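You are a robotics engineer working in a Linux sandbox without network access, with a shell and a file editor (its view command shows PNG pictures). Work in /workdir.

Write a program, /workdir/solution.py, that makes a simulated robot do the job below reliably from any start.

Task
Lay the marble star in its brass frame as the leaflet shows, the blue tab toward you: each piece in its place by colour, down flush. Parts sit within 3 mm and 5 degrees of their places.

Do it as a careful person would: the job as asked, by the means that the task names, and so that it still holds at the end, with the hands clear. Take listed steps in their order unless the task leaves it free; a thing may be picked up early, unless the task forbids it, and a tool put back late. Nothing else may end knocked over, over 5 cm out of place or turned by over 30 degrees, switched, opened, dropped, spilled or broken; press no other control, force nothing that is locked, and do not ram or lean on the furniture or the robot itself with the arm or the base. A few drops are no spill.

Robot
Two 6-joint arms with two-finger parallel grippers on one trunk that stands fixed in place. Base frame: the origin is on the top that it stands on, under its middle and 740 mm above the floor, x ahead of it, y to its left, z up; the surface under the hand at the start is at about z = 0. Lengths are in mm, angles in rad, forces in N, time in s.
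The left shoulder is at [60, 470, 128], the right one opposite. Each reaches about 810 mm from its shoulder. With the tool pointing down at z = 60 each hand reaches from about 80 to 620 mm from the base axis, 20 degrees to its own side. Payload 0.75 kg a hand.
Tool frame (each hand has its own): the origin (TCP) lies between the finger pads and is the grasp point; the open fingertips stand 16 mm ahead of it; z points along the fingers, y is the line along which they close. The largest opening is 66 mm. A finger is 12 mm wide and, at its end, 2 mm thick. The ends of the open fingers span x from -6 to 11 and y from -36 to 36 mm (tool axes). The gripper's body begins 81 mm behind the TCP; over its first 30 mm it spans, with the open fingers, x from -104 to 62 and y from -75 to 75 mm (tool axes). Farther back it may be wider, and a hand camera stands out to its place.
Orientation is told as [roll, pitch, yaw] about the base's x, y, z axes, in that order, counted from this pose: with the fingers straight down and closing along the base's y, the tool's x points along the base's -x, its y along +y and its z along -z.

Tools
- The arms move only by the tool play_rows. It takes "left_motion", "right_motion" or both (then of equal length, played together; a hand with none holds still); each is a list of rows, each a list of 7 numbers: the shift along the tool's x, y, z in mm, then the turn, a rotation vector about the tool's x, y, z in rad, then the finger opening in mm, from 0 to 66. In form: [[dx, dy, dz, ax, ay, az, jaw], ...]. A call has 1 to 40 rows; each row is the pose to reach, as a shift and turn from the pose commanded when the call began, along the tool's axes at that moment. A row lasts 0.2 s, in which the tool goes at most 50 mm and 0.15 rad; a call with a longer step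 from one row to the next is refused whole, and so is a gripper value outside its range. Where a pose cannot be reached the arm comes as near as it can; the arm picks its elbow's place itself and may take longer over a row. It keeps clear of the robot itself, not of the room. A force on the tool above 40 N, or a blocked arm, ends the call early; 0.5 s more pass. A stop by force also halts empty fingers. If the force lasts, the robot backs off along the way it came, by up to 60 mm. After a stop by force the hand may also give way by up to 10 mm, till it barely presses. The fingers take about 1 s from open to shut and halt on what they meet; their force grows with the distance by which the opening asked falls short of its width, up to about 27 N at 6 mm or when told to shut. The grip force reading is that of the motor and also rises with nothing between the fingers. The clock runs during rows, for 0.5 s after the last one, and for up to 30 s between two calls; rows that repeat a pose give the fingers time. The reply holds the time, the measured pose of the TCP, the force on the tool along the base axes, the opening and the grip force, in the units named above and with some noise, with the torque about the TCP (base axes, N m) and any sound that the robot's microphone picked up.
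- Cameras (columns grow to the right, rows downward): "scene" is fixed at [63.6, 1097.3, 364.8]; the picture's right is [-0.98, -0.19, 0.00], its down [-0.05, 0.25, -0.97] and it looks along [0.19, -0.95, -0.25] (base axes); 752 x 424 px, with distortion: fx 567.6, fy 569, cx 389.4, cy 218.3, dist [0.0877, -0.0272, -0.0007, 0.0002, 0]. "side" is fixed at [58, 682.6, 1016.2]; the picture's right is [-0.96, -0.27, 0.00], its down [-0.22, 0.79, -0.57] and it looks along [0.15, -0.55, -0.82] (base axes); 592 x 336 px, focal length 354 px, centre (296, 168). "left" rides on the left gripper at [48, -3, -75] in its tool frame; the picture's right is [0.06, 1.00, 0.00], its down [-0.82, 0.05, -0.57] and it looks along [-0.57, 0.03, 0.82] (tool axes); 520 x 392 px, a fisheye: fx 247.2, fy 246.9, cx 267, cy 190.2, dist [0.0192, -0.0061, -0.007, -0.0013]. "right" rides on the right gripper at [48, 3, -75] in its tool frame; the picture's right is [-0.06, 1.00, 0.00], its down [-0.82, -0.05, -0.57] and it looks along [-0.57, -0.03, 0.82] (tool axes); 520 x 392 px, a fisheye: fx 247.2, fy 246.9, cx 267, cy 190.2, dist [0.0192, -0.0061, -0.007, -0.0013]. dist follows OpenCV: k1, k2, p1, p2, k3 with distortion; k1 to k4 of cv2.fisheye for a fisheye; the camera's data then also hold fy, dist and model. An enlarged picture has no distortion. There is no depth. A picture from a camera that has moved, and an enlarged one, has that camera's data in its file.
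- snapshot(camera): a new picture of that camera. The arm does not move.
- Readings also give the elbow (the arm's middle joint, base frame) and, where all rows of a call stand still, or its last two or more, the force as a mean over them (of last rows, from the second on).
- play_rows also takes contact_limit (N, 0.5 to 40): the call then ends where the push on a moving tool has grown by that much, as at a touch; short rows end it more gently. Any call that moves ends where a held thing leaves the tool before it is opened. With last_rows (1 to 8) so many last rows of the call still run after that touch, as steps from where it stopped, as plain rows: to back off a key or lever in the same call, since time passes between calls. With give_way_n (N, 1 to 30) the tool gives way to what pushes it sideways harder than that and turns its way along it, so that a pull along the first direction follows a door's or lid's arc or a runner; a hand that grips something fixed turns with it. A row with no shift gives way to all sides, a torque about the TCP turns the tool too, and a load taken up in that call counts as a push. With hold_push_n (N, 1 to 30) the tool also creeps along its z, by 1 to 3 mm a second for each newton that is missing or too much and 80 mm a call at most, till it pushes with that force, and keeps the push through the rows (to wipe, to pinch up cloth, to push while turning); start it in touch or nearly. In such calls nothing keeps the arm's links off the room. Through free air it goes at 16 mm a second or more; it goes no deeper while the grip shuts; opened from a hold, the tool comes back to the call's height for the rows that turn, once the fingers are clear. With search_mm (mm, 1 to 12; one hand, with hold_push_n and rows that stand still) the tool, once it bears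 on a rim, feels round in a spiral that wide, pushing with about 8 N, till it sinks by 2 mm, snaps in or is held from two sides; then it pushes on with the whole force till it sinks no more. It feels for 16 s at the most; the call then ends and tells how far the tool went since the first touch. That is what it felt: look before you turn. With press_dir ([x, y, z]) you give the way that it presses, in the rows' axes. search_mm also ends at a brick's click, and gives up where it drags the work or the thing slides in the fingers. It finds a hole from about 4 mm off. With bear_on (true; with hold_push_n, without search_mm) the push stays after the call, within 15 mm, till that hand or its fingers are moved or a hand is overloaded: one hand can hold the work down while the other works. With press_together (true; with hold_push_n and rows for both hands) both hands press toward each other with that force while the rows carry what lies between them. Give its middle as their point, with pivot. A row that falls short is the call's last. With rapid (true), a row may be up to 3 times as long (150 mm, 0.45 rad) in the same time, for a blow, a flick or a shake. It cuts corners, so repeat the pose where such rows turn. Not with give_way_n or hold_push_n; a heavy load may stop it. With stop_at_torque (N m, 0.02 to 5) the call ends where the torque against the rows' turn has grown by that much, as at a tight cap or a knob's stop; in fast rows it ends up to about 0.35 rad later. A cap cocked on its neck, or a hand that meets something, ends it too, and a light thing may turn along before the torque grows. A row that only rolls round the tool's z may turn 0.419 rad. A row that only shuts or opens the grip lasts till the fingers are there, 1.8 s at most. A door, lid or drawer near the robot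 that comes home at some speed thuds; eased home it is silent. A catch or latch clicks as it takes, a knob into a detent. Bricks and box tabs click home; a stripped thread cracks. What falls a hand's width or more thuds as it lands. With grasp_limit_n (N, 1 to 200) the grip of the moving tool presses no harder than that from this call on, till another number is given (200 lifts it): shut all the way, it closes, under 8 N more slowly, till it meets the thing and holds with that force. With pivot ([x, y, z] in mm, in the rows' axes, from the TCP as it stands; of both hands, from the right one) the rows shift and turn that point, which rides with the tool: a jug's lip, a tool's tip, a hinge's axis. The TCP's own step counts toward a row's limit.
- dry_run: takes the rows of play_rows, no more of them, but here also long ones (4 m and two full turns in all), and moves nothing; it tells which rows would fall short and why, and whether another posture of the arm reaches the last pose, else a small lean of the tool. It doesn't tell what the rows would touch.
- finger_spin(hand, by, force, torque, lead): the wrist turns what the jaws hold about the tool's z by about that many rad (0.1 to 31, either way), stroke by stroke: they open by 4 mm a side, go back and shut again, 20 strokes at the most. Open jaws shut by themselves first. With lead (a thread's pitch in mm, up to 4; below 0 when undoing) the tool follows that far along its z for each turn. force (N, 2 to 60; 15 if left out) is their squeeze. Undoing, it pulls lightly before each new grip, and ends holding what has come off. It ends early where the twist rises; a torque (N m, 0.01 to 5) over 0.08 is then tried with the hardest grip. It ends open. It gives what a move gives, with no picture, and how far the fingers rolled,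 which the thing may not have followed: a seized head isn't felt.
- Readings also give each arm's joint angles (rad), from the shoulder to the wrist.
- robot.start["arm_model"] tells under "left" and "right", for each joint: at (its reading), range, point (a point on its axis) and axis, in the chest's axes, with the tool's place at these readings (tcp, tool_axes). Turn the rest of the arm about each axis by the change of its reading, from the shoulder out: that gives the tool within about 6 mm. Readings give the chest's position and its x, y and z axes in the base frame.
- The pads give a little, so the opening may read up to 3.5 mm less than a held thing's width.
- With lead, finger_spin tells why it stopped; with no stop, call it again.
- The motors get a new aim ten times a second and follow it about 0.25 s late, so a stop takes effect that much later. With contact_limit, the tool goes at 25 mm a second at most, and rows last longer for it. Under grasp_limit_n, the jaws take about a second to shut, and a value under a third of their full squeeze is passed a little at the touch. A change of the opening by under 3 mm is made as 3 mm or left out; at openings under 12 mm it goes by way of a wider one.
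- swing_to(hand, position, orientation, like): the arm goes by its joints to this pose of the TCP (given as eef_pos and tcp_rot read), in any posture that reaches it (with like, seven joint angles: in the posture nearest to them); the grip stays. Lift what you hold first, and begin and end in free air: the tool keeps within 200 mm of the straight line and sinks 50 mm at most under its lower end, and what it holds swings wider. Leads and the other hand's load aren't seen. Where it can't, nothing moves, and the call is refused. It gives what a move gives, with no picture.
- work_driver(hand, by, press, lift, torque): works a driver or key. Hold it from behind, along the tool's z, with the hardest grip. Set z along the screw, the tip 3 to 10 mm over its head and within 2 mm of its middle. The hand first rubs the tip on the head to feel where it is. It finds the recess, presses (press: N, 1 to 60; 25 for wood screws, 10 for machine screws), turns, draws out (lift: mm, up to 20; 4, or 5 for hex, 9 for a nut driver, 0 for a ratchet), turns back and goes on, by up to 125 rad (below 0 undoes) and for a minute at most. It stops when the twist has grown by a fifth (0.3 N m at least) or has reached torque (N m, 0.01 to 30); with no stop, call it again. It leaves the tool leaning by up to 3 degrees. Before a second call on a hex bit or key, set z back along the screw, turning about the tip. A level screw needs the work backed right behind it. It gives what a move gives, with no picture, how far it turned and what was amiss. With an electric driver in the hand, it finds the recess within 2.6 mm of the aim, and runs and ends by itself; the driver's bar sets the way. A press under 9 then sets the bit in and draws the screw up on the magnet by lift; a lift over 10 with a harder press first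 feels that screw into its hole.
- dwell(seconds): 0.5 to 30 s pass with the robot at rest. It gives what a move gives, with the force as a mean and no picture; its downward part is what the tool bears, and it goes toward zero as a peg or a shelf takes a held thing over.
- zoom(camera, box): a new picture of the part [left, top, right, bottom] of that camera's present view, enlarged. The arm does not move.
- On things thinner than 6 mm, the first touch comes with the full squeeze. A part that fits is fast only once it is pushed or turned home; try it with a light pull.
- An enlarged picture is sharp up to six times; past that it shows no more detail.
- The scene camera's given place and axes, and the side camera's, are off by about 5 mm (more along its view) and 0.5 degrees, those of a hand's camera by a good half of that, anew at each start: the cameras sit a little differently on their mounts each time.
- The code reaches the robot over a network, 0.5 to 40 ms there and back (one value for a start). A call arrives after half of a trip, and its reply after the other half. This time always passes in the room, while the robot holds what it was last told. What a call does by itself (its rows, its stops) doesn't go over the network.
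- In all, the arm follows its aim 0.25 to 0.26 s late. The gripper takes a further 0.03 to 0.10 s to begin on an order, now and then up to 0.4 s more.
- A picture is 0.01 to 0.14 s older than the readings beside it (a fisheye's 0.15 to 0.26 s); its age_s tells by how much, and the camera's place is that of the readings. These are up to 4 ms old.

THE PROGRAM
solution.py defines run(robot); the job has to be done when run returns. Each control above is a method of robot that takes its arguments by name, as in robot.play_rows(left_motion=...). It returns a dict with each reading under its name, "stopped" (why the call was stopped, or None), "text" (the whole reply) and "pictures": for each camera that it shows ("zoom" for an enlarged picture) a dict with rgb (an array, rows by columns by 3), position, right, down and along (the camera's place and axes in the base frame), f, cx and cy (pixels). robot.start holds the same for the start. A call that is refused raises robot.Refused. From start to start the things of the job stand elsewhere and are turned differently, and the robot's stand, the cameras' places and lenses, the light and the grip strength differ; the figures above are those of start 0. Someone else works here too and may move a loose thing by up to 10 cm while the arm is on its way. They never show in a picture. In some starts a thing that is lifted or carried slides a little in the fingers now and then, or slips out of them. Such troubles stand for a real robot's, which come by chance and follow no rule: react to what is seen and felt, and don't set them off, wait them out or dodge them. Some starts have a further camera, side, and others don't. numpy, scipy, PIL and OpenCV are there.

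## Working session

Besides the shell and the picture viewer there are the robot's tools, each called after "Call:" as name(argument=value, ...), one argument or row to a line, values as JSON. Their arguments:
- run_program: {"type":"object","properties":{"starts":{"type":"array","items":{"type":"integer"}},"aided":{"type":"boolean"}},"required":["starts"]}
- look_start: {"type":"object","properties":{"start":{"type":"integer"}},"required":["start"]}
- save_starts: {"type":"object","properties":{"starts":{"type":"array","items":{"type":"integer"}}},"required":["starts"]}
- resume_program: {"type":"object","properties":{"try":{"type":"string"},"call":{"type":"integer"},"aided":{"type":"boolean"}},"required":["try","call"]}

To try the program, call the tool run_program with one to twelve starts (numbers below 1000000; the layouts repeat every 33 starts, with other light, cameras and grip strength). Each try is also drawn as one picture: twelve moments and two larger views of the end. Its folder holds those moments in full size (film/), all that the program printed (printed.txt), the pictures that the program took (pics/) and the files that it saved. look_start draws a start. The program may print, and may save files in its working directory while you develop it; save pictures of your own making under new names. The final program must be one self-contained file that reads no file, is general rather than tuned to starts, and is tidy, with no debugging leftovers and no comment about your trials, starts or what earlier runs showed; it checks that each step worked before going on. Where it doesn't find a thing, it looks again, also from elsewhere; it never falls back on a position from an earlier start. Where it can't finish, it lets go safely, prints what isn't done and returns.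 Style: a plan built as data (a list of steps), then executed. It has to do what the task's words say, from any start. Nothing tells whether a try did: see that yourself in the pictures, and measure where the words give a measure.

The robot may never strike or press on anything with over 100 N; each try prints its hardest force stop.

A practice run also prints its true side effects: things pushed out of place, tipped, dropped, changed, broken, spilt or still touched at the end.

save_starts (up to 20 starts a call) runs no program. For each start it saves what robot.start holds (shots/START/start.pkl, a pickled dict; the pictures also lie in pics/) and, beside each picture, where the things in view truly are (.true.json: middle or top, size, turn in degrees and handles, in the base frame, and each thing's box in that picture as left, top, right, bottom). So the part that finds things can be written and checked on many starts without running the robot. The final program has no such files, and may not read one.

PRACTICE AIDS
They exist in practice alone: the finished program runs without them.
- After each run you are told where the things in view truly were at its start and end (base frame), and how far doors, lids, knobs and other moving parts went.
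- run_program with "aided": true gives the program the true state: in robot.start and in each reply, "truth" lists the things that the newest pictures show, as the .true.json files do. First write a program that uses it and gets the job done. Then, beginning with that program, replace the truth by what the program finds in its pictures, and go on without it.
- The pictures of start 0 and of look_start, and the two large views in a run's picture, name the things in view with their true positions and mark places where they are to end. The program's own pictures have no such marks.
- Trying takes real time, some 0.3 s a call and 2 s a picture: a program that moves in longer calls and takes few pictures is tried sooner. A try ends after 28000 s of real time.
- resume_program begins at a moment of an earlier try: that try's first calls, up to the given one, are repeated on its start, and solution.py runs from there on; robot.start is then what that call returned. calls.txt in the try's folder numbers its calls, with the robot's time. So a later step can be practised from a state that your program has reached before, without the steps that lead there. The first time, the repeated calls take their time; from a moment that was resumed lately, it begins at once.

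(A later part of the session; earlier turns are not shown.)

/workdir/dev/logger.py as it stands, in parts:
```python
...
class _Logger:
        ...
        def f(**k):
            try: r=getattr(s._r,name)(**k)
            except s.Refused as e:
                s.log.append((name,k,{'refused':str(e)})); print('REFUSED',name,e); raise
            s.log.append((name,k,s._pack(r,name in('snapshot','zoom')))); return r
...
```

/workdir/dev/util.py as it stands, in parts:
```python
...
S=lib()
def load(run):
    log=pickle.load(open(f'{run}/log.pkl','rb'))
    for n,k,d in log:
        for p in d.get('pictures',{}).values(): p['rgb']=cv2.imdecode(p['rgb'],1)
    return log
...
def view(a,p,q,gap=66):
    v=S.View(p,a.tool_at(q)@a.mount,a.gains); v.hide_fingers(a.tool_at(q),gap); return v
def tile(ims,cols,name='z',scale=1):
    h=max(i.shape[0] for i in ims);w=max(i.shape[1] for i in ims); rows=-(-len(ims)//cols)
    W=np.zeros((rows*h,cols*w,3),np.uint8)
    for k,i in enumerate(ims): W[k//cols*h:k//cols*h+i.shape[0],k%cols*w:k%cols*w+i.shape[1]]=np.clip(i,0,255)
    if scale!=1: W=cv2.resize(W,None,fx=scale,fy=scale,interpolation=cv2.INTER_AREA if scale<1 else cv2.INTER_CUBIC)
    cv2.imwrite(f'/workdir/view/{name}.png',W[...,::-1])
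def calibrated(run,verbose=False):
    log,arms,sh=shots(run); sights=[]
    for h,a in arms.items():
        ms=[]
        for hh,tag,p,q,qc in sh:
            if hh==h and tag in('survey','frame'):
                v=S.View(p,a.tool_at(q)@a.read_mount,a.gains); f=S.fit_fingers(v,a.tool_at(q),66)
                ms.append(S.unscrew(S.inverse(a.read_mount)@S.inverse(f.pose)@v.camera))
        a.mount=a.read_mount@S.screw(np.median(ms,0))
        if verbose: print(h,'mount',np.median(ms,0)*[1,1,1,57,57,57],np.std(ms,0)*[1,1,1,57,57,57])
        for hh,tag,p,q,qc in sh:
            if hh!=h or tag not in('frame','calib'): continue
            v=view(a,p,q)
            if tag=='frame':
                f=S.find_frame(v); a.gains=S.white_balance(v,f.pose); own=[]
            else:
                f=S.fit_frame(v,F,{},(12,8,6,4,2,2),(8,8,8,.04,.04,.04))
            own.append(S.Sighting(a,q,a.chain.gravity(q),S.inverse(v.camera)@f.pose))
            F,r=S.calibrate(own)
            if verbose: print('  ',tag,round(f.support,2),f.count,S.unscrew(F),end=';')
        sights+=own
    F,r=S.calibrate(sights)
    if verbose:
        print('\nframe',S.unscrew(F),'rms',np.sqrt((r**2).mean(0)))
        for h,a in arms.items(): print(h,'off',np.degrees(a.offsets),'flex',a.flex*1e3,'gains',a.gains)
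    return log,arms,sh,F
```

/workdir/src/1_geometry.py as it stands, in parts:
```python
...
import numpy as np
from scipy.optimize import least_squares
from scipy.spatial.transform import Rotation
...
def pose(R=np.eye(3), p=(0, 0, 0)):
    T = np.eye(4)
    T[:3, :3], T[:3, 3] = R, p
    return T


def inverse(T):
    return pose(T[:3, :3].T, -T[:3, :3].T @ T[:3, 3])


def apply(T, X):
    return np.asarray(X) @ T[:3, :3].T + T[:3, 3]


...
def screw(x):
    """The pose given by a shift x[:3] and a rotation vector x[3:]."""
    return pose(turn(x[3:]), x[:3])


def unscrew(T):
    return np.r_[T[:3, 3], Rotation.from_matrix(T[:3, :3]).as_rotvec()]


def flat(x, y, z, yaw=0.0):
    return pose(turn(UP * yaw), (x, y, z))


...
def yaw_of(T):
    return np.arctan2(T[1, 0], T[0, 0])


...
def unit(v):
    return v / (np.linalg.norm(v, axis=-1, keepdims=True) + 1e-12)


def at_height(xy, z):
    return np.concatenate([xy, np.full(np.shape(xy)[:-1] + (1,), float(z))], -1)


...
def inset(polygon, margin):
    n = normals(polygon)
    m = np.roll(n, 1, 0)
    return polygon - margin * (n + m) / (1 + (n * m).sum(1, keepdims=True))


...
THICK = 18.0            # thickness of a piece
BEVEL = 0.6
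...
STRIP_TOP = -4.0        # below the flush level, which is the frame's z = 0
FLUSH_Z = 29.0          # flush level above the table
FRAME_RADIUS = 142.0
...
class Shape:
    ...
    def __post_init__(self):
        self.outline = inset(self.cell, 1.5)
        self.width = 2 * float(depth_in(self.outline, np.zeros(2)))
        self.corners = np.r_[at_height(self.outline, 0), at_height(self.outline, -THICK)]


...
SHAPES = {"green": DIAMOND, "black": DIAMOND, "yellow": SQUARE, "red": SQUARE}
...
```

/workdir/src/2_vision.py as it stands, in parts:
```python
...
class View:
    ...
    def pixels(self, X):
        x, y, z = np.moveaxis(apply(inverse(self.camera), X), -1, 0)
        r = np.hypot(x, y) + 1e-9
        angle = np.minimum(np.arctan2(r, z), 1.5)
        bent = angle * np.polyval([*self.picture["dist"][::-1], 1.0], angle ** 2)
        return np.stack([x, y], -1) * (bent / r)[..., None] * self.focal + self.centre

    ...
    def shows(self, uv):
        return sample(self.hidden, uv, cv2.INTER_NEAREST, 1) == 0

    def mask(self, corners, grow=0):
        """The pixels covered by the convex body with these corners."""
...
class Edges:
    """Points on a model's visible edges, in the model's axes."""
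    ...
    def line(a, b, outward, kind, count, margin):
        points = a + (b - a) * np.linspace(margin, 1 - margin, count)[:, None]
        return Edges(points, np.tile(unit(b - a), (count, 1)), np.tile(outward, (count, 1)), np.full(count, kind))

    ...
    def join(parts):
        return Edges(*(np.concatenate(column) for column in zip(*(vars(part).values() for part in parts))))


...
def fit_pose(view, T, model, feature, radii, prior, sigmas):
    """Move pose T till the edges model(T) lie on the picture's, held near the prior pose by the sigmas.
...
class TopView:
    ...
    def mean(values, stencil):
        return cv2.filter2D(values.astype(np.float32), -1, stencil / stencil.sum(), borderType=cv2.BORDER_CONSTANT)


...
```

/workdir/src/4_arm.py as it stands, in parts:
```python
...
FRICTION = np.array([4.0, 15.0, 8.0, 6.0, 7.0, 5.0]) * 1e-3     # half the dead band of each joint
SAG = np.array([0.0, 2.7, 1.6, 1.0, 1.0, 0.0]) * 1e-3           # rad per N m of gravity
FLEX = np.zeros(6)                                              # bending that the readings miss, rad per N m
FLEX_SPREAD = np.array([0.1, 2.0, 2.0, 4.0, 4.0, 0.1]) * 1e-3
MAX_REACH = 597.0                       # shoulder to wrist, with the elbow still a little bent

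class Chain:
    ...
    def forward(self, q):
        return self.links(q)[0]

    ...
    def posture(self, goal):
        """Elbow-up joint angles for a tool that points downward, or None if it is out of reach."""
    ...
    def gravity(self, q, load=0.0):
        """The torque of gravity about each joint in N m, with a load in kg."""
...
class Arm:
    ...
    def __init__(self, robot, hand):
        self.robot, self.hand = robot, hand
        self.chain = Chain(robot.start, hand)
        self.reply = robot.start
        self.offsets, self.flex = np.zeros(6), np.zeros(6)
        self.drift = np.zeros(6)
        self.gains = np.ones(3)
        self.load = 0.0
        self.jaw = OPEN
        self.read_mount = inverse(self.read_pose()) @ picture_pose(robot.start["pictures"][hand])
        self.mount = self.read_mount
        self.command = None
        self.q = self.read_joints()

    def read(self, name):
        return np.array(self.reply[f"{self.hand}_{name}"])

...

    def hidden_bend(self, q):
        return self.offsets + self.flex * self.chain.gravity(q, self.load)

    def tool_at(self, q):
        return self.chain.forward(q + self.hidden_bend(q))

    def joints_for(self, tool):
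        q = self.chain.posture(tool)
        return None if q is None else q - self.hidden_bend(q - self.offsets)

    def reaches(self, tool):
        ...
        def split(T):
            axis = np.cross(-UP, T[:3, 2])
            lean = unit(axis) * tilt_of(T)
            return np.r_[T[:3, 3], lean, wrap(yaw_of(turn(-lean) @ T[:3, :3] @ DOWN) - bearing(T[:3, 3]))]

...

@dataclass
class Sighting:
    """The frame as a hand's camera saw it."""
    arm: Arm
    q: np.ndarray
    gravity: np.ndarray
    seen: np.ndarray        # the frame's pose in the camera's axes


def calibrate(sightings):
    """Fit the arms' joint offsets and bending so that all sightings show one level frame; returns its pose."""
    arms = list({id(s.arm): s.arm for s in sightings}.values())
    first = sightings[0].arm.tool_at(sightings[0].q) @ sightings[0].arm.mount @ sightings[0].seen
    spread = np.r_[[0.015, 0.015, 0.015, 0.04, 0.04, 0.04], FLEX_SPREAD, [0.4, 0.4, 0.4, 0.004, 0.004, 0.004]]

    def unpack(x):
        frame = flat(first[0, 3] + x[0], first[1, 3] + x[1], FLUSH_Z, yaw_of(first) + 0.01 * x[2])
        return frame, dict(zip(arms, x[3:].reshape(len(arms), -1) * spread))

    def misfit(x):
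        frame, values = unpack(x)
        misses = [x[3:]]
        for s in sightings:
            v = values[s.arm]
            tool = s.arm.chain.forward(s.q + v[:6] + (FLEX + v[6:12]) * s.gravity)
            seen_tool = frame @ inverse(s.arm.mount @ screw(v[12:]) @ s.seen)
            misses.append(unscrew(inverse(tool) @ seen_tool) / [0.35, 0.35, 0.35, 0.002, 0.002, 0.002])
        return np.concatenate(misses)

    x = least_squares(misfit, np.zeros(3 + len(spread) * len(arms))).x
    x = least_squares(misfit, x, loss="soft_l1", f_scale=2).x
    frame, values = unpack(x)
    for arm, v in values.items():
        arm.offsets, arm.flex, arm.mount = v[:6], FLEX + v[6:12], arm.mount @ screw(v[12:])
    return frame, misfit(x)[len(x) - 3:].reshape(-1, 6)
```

View /workdir/view/z.png

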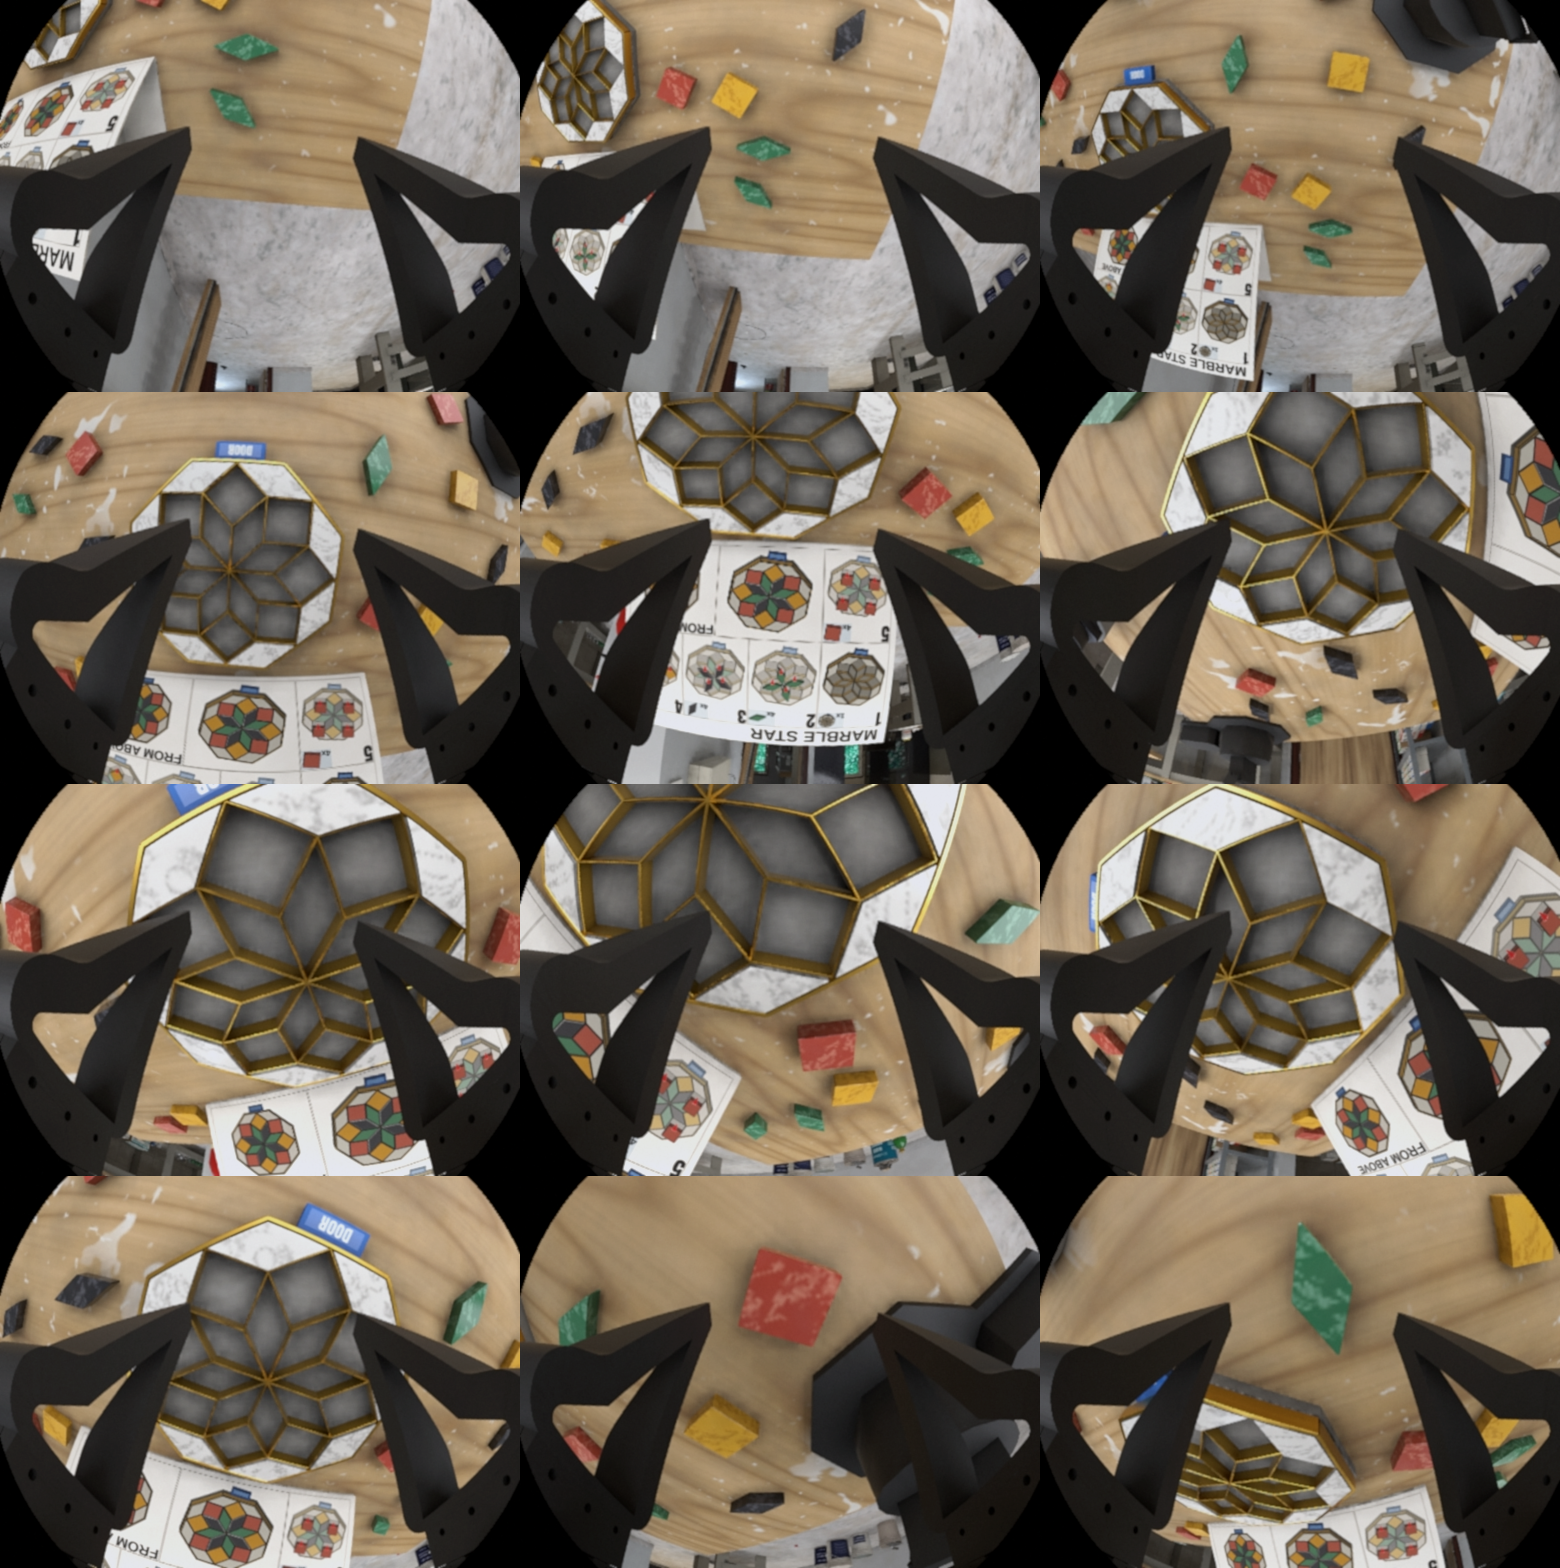

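```bash
cd /workdir && python3 - <<'E'
import re
s=open('src/4_arm.py').read()
s=s.replace('''FLEX = np.zeros(6)                                              # bending that the readings miss, rad per N m
FLEX_SPREAD = np.array([0.1, 2.0, 2.0, 4.0, 4.0, 0.1]) * 1e-3
''','')
s=s.replace('''        self.offsets, self.flex = np.zeros(6), np.zeros(6)
''','''        self.stand, self.offsets = np.eye(4), np.zeros(6)
''')
s=s.replace('''    def hidden_bend(self, q):
        return self.offsets + self.flex * self.chain.gravity(q, self.load)

    def tool_at(self, q):
        return self.chain.forward(q + self.hidden_bend(q))

    def joints_for(self, tool):
        q = self.chain.posture(tool)
        return None if q is None else q - self.hidden_bend(q - self.offsets)
''','''    def tool_at(self, q):
        return self.stand @ self.chain.forward(q + self.offsets)

    def joints_for(self, tool):
        q = self.chain.posture(inverse(self.stand) @ tool)
        return None if q is None else q - self.offsets
''')
i=s.index('@dataclass\nclass Sighting')
s=s[:i]+'''@dataclass
class Sighting:
    """The frame as a hand's camera saw it."""
    arm: Arm
    q: np.ndarray
    seen: np.ndarray        # the frame's pose in the camera's axes


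def calibrate(sightings):
    """Fit each arm's joint offsets, camera mount and stand so that all sightings show one level frame."""
    arms = list(dict.fromkeys(s.arm for s in sightings))
    first = sightings[0].arm.tool_at(sightings[0].q) @ sightings[0].arm.mount @ sightings[0].seen
    spread = np.repeat([0.015, 0.04, 0.4, 0.004, 3.0, 0.01], 3)

    def unpack(x):
        frame = flat(first[0, 3] + 10 * x[0], first[1, 3] + 10 * x[1], FLUSH_Z, yaw_of(first) + 0.01 * x[2])
        errors = {}
        for arm, v in zip(arms, x[3:].reshape(len(arms), -1) * spread):
            shoulder = flat(*arm.chain.shoulder)
            errors[arm] = v[:6], arm.finger_mount @ screw(v[6:12]), shoulder @ screw(v[12:]) @ inverse(shoulder)
        return frame, errors

    def misfit(x):
        frame, errors = unpack(x)
        misses = [x[3:]]
        for s in sightings:
            offsets, mount, stand = errors[s.arm]
            tool = stand @ s.arm.chain.forward(s.q + offsets)
            misses.append(unscrew(inverse(tool) @ frame @ inverse(mount @ s.seen)) / np.repeat([0.35, 0.002], 3))
        return np.concatenate(misses)

    x = least_squares(misfit, np.zeros(3 + len(spread) * len(arms)), method="lm").x
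    x = least_squares(misfit, x, loss="soft_l1", f_scale=2, max_nfev=10).x
    frame, errors = unpack(x)
    for arm in arms:
        arm.offsets, arm.mount, arm.stand = errors[arm]
    return frame, misfit(x)[len(x) - 3:].reshape(-1, 6)


'''
s=s.replace("        self.mount = self.read_mount\n","        self.mount = self.finger_mount = self.read_mount\n")
open('src/4_arm.py','w').write(s)
s=open('dev/util.py').read()
s=s.replace("a.mount=a.read_mount@S.screw(np.median(ms,0))","a.mount=a.finger_mount=a.read_mount@S.screw(np.median(ms,0))").replace("S.Sighting(a,q,a.chain.gravity(q),","S.Sighting(a,q,").replace("'flex',a.flex*1e3","'stand',S.unscrew(a.stand)*[1,1,1,57,57,57]")
open('dev/util.py','w').write(s)
s=open('src/1_geometry.py').read()
s=s.replace('''        self.corners = np.r_[at_height(self.outline, 0), at_height(self.outline, -THICK)]
''','''        rings = ((BEVEL, 0), (0, -BEVEL), (0, BEVEL - THICK), (BEVEL, -THICK))
        self.corners = np.concatenate([at_height(inset(self.outline, margin), z) for margin, z in rings])
''').replace("FLUSH_Z = 29.0 ","FLUSH_Z = 29.5 ")
open('src/1_geometry.py','w').write(s)
E
cd dev && rm -f fits.pkl && cat > b2.py <<'E'
from util import *
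import time
for k in (1,2):
    t=time.time(); r=calibrated(f'../runs/008_start{k}',True); print(time.time()-t); pickle.dump(r,open(f'c{k}.pkl','wb'))
    log,arms,sh,F=r
    # sag regression
    for h,a in arms.items():
        D=np.array([(qc-q)*1e3 for hh,tag,p,q,qc in sh if hh==h and tag in('calib','piece')]); G=np.array([a.chain.gravity(q) for hh,tag,p,q,qc in sh if hh==h and tag in('calib','piece')])
        print(np.c_[D,G])
E
python3 b2.py
```

```text
left mount [-1.91  1.93  5.44 -0.28 -0.28 -0.13] [0.03 0.05 0.   0.05 0.02 0.01]
   frame 1.0 371 [339.79  14.74  29.5    0.     0.    -0.04];   calib 1.0 419 [345.44  16.77  29.5    0.     0.    -0.01];   calib 1.0 437 [345.9   15.09  29.5    0.     0.    -0.01];   calib 1.0 251 [345.76  15.18  29.5    0.     0.    -0.01];   calib 0.97 395 [345.59  15.65  29.5    0.     0.    -0.01];   calib 1.0 477 [345.36  15.59  29.5    0.     0.    -0.01];right mount [-3.05  2.98 -2.3  -0.1  -0.29  0.19] [0.03 0.02 0.03 0.01 0.01 0.01]
   frame 0.96 387 [331.07  31.3   29.5    0.     0.     0.07];   calib 0.97 446 [333.46  31.74  29.5    0.     0.     0.04];   calib 0.99 393 [333.59  32.8   29.5    0.     0.     0.03];   calib 1.0 199 [333.54  33.1   29.5    0.     0.     0.03];   calib 1.0 400 [333.5   33.01  29.5    0.     0.     0.03];   calib 1.0 458 [333.35  32.83  29.5    0.     0.     0.03];
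frame [349.41  21.33  29.5    0.     0.    -0.  ] rms [0.71 1.1  0.98 0.58 0.66 0.65]
left off [-0.41  0.28 -0.96  1.07  0.14  1.36] stand [-0.28  1.46  2.72 -0.37  0.59  0.18] gains [0.9  0.91 0.94]
right off [-1.3   0.23 -0.51  4.38  0.47  1.98] stand [ 4.72 -1.88 -0.33  0.03 -0.05 -0.5 ] gains [0.79 0.95 1.03]
4.252659559249878
[[  0.1  -17.61  -7.71   2.04   3.62  -3.2    0.     8.64   4.4    0.     0.01   0.  ]
 [ -0.93 -20.26  -9.76   1.22  -1.7    0.22   0.     8.77   4.31  -0.    -0.    -0.  ]
 [ -0.74 -16.95 -11.13   1.7    2.68  -0.1    0.     8.21   4.21  -0.     0.    -0.  ]
 [  0.61 -18.41  -7.84   1.17  -0.05  -2.09   0.     8.26   4.29   0.     0.    -0.  ]
 [  0.24 -21.12  -9.88   2.82   0.2   -1.36   0.     9.3    4.39  -0.1   -0.02  -0.  ]
 [  1.6   -2.22  -6.17   2.81   1.18  -0.37   0.     1.63   3.95  -0.     0.    -0.  ]
 [  0.13 -10.11  -8.09  -0.22   3.11   1.78   0.     4.9    3.82  -0.     0.    -0.  ]
 [ -0.71 -17.9   -7.48   2.38   2.88  -1.51   0.     6.96   4.03   0.    -0.    -0.  ]]
[[ -0.05 -19.67  -7.32   2.45  -1.11  -0.17   0.     8.78   4.4    0.     0.    -0.  ]
 [  0.33 -18.   -12.1    1.4    6.45   0.74   0.     8.98   4.34  -0.     0.     0.  ]
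 [  0.79 -19.06 -12.25   0.13   2.11  -1.24   0.     8.32   4.21  -0.    -0.    -0.  ]
 [  0.41 -20.19  -7.38   1.55   0.75   0.53   0.     8.32   4.29   0.     0.    -0.  ]
 [  0.37 -21.7  -13.77   2.45   2.64  -1.58   0.     9.53   4.39  -0.1   -0.01  -0.  ]
 [ -1.59  -3.61  -7.4    5.75  -0.54  -2.39   0.     1.97   3.9    0.    -0.    -0.  ]
 [  0.44 -12.86  -9.67  -0.09   1.38  -0.18   0.     6.22   3.94  -0.     0.     0.  ]
 [ -0.68 -16.46  -9.78   2.25   4.47   0.71   0.     8.36   4.24  -0.     0.     0.  ]]
left mount [ 0.58 -0.1  -1.9  -0.05 -0.05 -0.22] [0.03 0.02 0.05 0.01 0.01 0.01]
   frame 0.99 389 [295.02  23.67  29.5    0.     0.    -0.02];   calib 1.0 416 [298.21  21.51  29.5    0.     0.     0.02];   calib 1.0 449 [298.52  22.03  29.5    0.     0.     0.01];   calib 0.99 278 [298.71  22.47  29.5    0.     0.     0.01];   calib 0.96 424 [298.71  22.4   29.5    0.     0.     0.01];   calib 1.0 475 [298.69  22.83  29.5    0.     0.     0.01];right mount [-2.52  1.17 -0.23  0.05 -0.25  0.16] [0.01 0.02 0.03 0.02 0.01 0.01]
   frame 0.99 375 [296.93  13.16  29.5    0.     0.     0.  ];   calib 1.0 380 [298.84  16.05  29.5    0.     0.    -0.03];   calib 1.0 409 [299.05  16.25  29.5    0.     0.    -0.02];   calib 0.97 272 [299.18  15.48  29.5    0.     0.    -0.02];   calib 0.99 413 [299.15  15.15  29.5    0.     0.    -0.02];   calib 0.97 445 [299.16  15.21  29.5    0.     0.    -0.02];
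frame [293.14  19.03  29.5    0.     0.    -0.  ] rms [0.44 0.4  0.93 0.62 0.98 0.33]
left off [ 0.5   0.28 -0.11 -1.78  0.12  2.  ] stand [-2.44 -1.39  3.13 -0.38  0.3  -0.21] gains [0.98 1.   1.07]
right off [ 0.5   0.28  0.54 -2.52  0.07  1.82] stand [-1.21  0.62  0.72  0.03 -0.25  0.21] gains [1.03 1.06 1.15]
4.09062385559082
[[ -1.41 -17.06  -9.14   1.01   4.13  -0.85   0.     8.19   4.37   0.     0.    -0.  ]
 [  0.19 -18.    -9.2   -2.78  -0.27   1.81   0.     8.48   4.28  -0.    -0.     0.  ]
 [ -0.04 -18.51  -6.53   3.53  -1.54  -1.47   0.     7.76   4.14   0.    -0.    -0.  ]
 [  0.31 -15.9   -9.24   2.94  -2.05   2.73   0.     7.69   4.22   0.    -0.     0.  ]
 [  1.02 -20.33  -9.45   1.95   1.4    4.06   0.     9.     4.41  -0.11  -0.01   0.  ]
 [  3.94  -6.8   -8.3   -3.47   1.34   3.22   0.     3.23   3.79  -0.    -0.     0.  ]
 [  0.32  -5.81  -8.89  -1.91   3.06   3.83   0.     4.12   3.8   -0.     0.    -0.  ]
 [  0.99 -10.08  -6.29  -0.98  -1.17   3.26   0.     5.46   3.87  -0.    -0.     0.  ]]
[[ -0.96 -19.19  -7.48   0.65   0.27   1.27   0.     9.02   4.41   0.     0.    -0.  ]
 [ -0.51 -18.12  -7.12   0.35   2.82  -2.17   0.     9.36   4.39  -0.     0.01  -0.  ]
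 [  0.8  -19.6   -6.82  -0.54   1.47   2.34   0.     8.54   4.25  -0.     0.     0.  ]
 [ -0.22 -20.2   -9.05   0.38  -0.37   1.23   0.     8.46   4.3   -0.    -0.     0.  ]
 [  0.31 -26.05 -21.94   0.56  12.16   0.66   0.     9.95   4.37  -0.1   -0.     0.  ]
 [  0.97  -7.8   -5.78  -0.77  -1.76   2.35   0.     3.97   3.8   -0.    -0.     0.  ]
 [  0.43 -11.73  -7.68   2.29   2.61   2.58   0.     5.37   3.86   0.     0.    -0.  ]
 [ -0.1  -16.16  -7.09   0.09  -0.37  -0.9    0.     7.28   4.08  -0.     0.     0.  ]]
```

```bash
cd /workdir && sed -i 's/^SAG = np.array(\[0.0, 2.7, 1.6, 1.0, 1.0, 0.0\])/SAG = np.array([0.0, 2.2, 2.0, 2.0, 2.0, 0.0])/' src/4_arm.py && cd dev && cat > b3.py <<'E'
from util import *
ims=[]
for k in range(33):
    st=pickle.load(open(f'../shots/{k}/start.pkl','rb'))
    ims.append(cv2.resize(np.array(st['pictures']['right']['rgb']),None,fx=.5,fy=.5,interpolation=cv2.INTER_AREA))
tile(ims,6)
E
python3 b3.py
```

```text
(no output)
```

View /workdir/view/z.png

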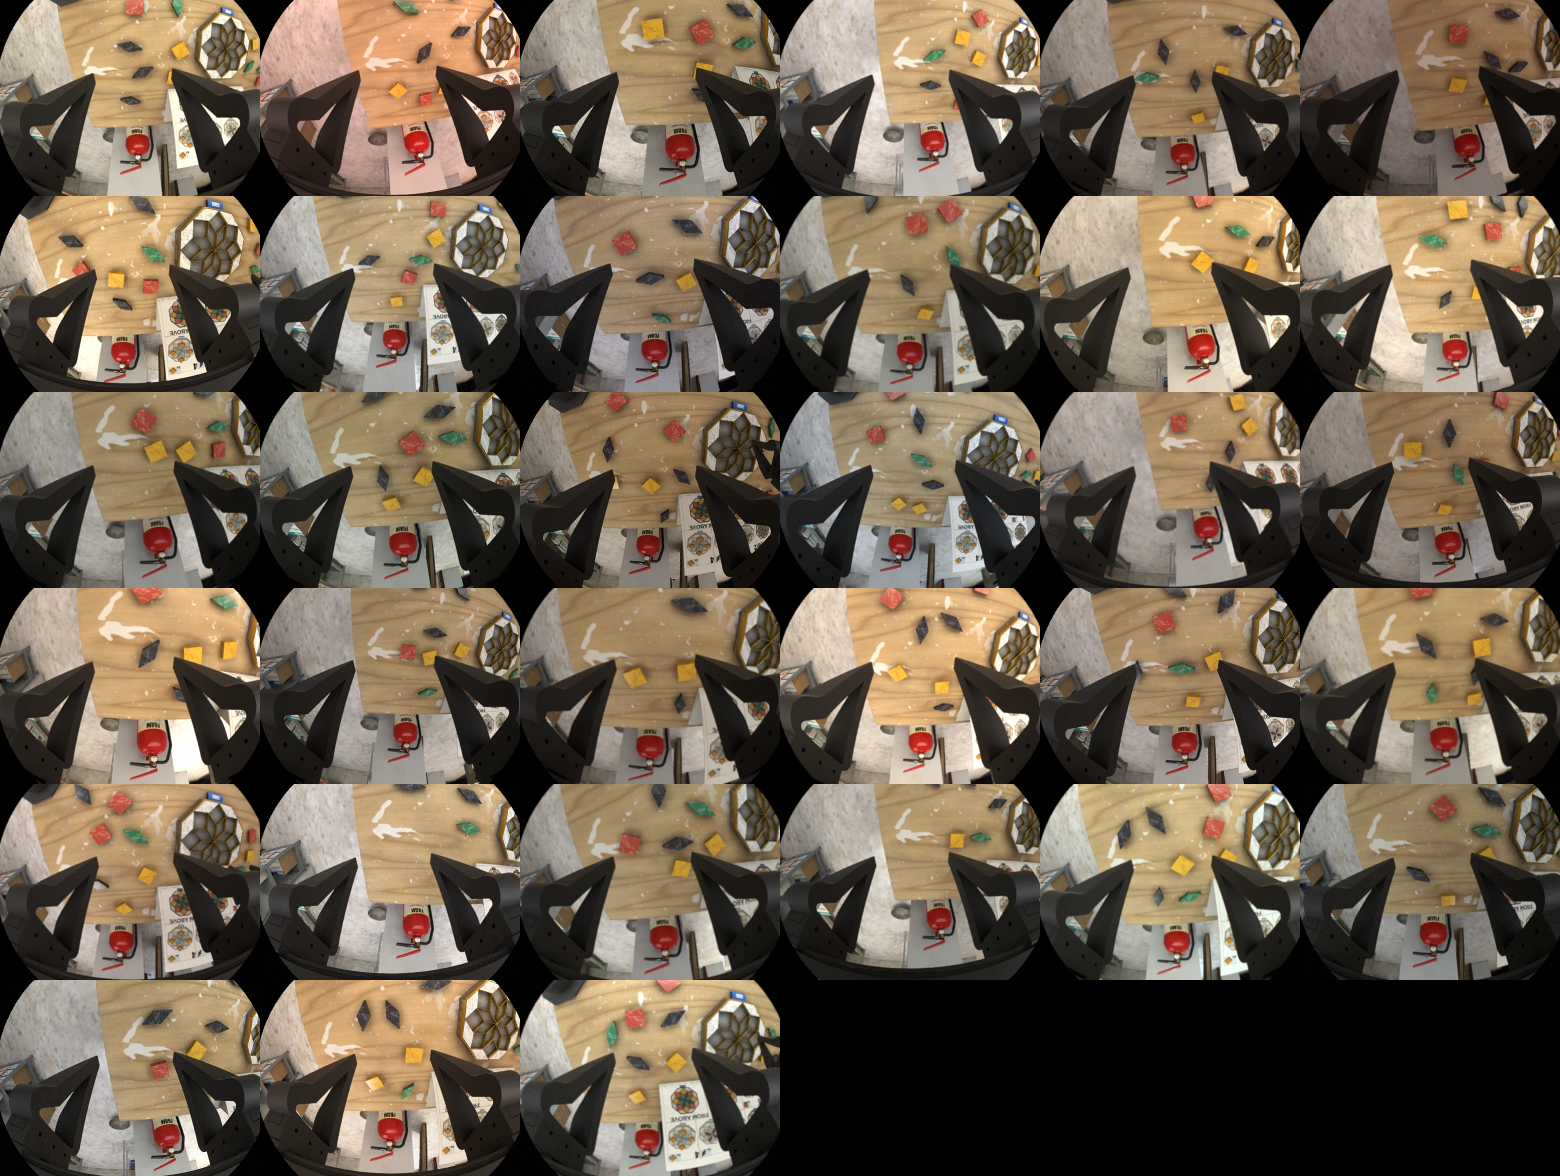

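```bash
cd /workdir && cat > src/3_pieces.py <<'E'
# ---------------------------------------------------------------- seeing the pieces


def outline_edges(shape, eye):
    """The silhouette of a piece from the point eye, both in the piece's axes."""
    middle = np.array([0, 0, -THICK / 2])
    ahead = unit(middle - eye)
    plane = np.linalg.svd(ahead[None])[2][1:]
    rays = shape.corners - eye
    hull = cv2.convexHull((1000 * rays @ plane.T / (rays @ ahead)[:, None]).astype(np.float32), returnPoints=False)
    ring = shape.corners[hull[:, 0]]
    parts = []
    for a, b in zip(ring, np.roll(ring, -1, 0)):
        if np.linalg.norm(b - a) > 30:
            outward = unit(np.cross(b - a, a - eye))
            parts.append(Edges.line(a, b, outward * np.sign(outward @ (a - middle)), 0, 20, 0.07))
    return Edges.join(parts)


def colour_bins(rgb):
    r, g, b = np.moveaxis(np.log(np.maximum(rgb, 0) + 20), -1, 0)
    features = np.stack([(r + g + b - 9) / 8.5, (r - g + 0.9) / 2.0, (g - b + 0.5) / 2.0], -1)
    return np.clip(features * 32, 0, 31).astype(int)


def likeness(view, inside, outside):
    """A function that tells how much a colour belongs to the pixels inside rather than outside, 0 to 100."""
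    def histogram(mask):
        counts = np.zeros((32, 32, 32))
        np.add.at(counts, tuple(colour_bins(view.rgb[(mask > 0) & (view.hidden == 0)]).T), 1)
        return gaussian_filter(counts, (1.5, 0.6, 0.6)) / max(1, counts.sum())

    own, other = histogram(inside), histogram(outside)
    table = 100 * own / (own + other + 2e-4)
    return lambda rgb: table[tuple(np.moveaxis(colour_bins(rgb), -1, 0))]


def fit_piece(view, shape, guess, sigmas, slack=4.0):
    """Fit a piece's silhouette, starting up to slack mm off: first by its colour, then by its sharp edges."""
    def model(T):
        return outline_edges(shape, (inverse(T) @ view.camera)[:3, 3])

    def contrast(profiles, kinds):
        half = profiles.shape[1] // 2
        way = unit(profiles[:, :half - 2].mean(1) - profiles[:, half + 3:].mean(1))
        return (profiles * way[:, None]).sum(-1)

    scale = view.focal[0] / np.linalg.norm(view.camera[:3, 3] - guess[:3, 3])
    T = guess
    for reach in (max(4, round(slack * scale)), 3):
        body = apply(T, shape.corners)
        like = likeness(view, view.mask(body, -min(reach // 2 + 1, round(7 * scale))),
                        view.mask(body, 2 * reach + 4) - view.mask(body, reach // 2 + 1))
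        T = fit_pose(view, T, model, lambda profiles, kinds: like(profiles), (reach, reach, 0.6 * reach + 1),
                     guess, sigmas).pose
    return fit_pose(view, T, model, contrast, (2, 1.5), guess, sigmas)


E
sed -i 's/^from scipy.optimize import least_squares/from scipy.ndimage import gaussian_filter\nfrom scipy.optimize import least_squares/' src/1_geometry.py
cd dev && cat >> util.py <<'E'
def true_pose(t):
    col=t['name'].split()[0]; sh=S.SHAPES[col]
    return col,sh,S.flat(t['centre'][0],t['centre'][1],t['centre'][2]+9,np.radians(t['yaw'])+(np.pi/4 if sh is S.SQUARE else 0))
def draw(im,v,T,edges,col=(255,0,255),k=1):
    for u in v.pixels(S.apply(T,edges.points)):
        cv2.circle(im,tuple(np.round(((u+.5)*k-.5)*8).astype(int)),6,col,-1,cv2.LINE_AA,3)
def crop(v,T,sh,size=200,guess=None):
    uv=v.pixels(S.apply(T,sh.corners)); c=(uv.min(0)+uv.max(0))/2; r=(uv.max(0)-uv.min(0)).max()*.65+4; k=size/(2*r)
    M=np.array([[k,0,size/2-k*c[0]],[0,k,size/2-k*c[1]]]); im=cv2.warpAffine(np.clip(v.rgb,0,255).astype(np.uint8),M,(size,size),flags=cv2.INTER_CUBIC)
    for P,col in((guess,(0,255,255)),(T,(255,0,255))):
        if P is None: continue
        e=S.outline_edges(sh,(S.inverse(P)@v.camera)[:3,3]); uv=v.pixels(S.apply(P,e.points))
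        for u in uv[v.shows(uv)]: cv2.circle(im,tuple(np.round((M[:,:2]@u+M[:,2])*8).astype(int)),5,col,-1,cv2.LINE_AA,3)
    return im
E
cat > b4.py <<'E'
from util import *
import time
ims=[]
for k in (1,2):
    log,arms,sh,F=pickle.load(open(f'c{k}.pkl','rb'))
    for h,tag,p,q,qc in sh:
        if tag not in('piece','survey'): continue
        v=view(arms[h],p,q)
        for t in log[0][2]['truth']:
            col,s,T=true_pose(t); uv=v.pixels(S.apply(T,s.corners))
            d=v.camera[:3,3]-T[:3,3]
            if v.shows(uv).mean()<.9 or d[2]/np.linalg.norm(d)<.65: continue
            t0=time.time(); f=S.fit_piece(v,s,T,[8,8,4,.01,.01,.15],10); t0=time.time()-t0
            if tag=='piece' or len(ims)%5==0: print(k,h,tag,col,T[:2,3],S.unscrew(f.pose@S.inverse(T))[3:]*57.3,f.pose[:3,3]-T[:3,3],round(f.support,2),round(t0,2))
            ims.append(crop(v,f.pose,s,130,T))
tile(ims,12)
E
python3 b4.py
```

```text
1 left survey green [479. 361.] [0.01 0.07 0.4 ] [ 3.86  4.06 -1.61] 1.0 0.04
1 left survey yellow [396. 316.] [ 0.18 -0.13  0.32] [ 2.85  2.76 -1.42] 0.9 0.03
1 left survey red [387. 224.] [ 0.01  0.15 -0.55] [ 4.95  1.92 -0.2 ] 1.0 0.03
1 left piece red [ 67. 310.] [ 0.03  0.04 -0.77] [ 3.69 -0.84  1.69] 0.96 0.05
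1 left piece green [194. 191.] [-0.2  -0.03 -0.17] [ 5.88 -1.13 -1.15] 0.99 0.05
1 left piece yellow [396. 316.] [-0.16  0.35  0.13] [ 5.47  1.63 -0.93] 1.0 0.04
1 left piece red [387. 224.] [ 0.01 -0.04 -0.48] [ 4.47  1.87 -1.2 ] 0.88 0.05
1 right survey black [ 405. -327.] [ 0.04 -0.02 -0.58] [ 0.49 -1.88 -0.65] 1.0 0.03
1 right survey green [ 251. -374.] [0.03 0.03 0.05] [ 2.32 -0.16 -0.28] 0.98 0.03
1 right piece black [ 155. -323.] [ 0.08 -0.13  0.39] [  7.97   4.6  -10.07] 0.99 0.05
1 right piece black [ 405. -327.] [ 0.28 -0.23 -1.5 ] [ 5.03 -1.56 -2.75] 0.96 0.05
1 right piece yellow [ 537. -427.] [-0.06 -0.02  0.01] [ 1.28 -3.45 -0.31] 0.99 0.05
1 right piece red [ 594. -320.] [-0.    0.03  0.41] [ 2.87 -3.07 -1.25] 0.97 0.04
2 left survey red [492. 381.] [ 0.09  0.01 -0.29] [-3.64 -0.48 -2.04] 0.96 0.03
2 left survey red [467. 308.] [0.04 0.31 0.84] [-0.57 -1.32 -0.53] 1.0 0.03
2 left piece yellow [278. 392.] [-0.04  0.01 -0.55] [-0.62 -0.87 -0.95] 1.0 0.05
2 left piece green [161. 216.] [-0.32 -0.1   1.56] [ 2.21 -2.93 -4.76] 0.91 0.05
2 left piece green [283. 218.] [-0.3  -0.14  0.4 ] [ 0.2  -1.84 -3.39] 0.98 0.05
2 right survey black [ 549. -299.] [ 0.04  0.01 -0.38] [-2.72 -1.63 -1.01] 1.0 0.03
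2 right survey red [ 355. -317.] [ 0.07  0.07 -0.63] [-3.38 -1.82 -1.55] 0.91 0.03
2 right piece black [ 130. -214.] [ 0.37 -0.16 -1.47] [ 0.5   0.14 -4.52] 0.8 0.05
2 right piece yellow [ 463. -309.] [ 0.09  0.49 -0.34] [-1.88 -1.   -1.33] 1.0 0.04
2 right piece red [ 355. -317.] [ 0.2   0.02 -0.02] [-2.5  -1.68 -1.63] 0.96 0.05
2 right piece green [ 373. -182.] [-0.1  -0.03 -2.16] [ 1.25 -3.94 -6.56] 0.7 0.05
```

View /workdir/view/z.png

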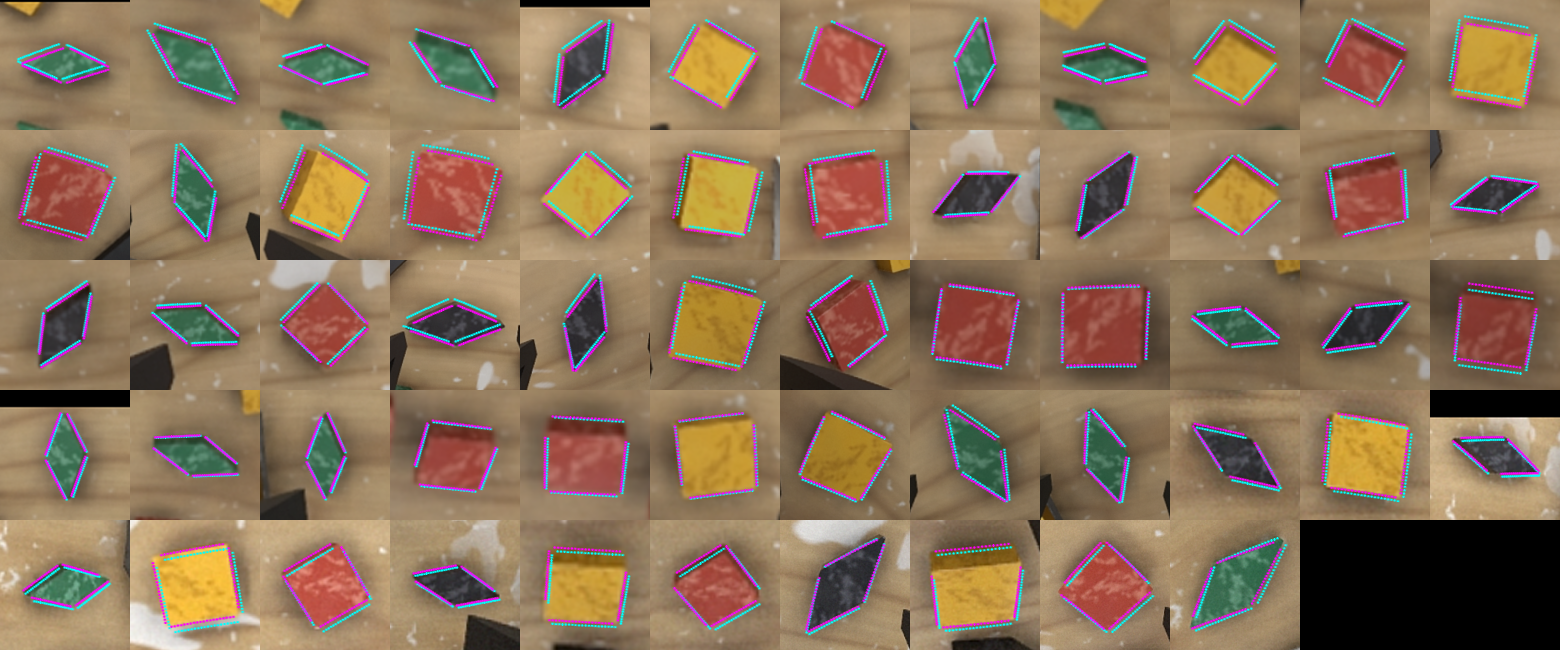

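```bash
cd /workdir/dev && cat > b5.py <<'E'
from util import *
import time
ims=[]
for k in (1,2):
    log,arms,sh,F=pickle.load(open(f'c{k}.pkl','rb'))
    for h,tag,p,q,qc in sh:
        if tag not in('piece',): continue
        v=view(arms[h],p,q)
        for t in log[0][2]['truth']:
            col,s,T=true_pose(t); uv=v.pixels(S.apply(T,s.corners))
            d=v.camera[:3,3]-T[:3,3]
            if v.shows(uv).mean()<.9 or d[2]/np.linalg.norm(d)<.65 or s is S.SQUARE: continue
            f=S.fit_piece(v,s,T,[8,8,4,.01,.01,.15],10)
            ims.append(crop(v,f.pose,s,450))
tile(ims,3)
E
python3 b5.py
```

```text
(no output)
```

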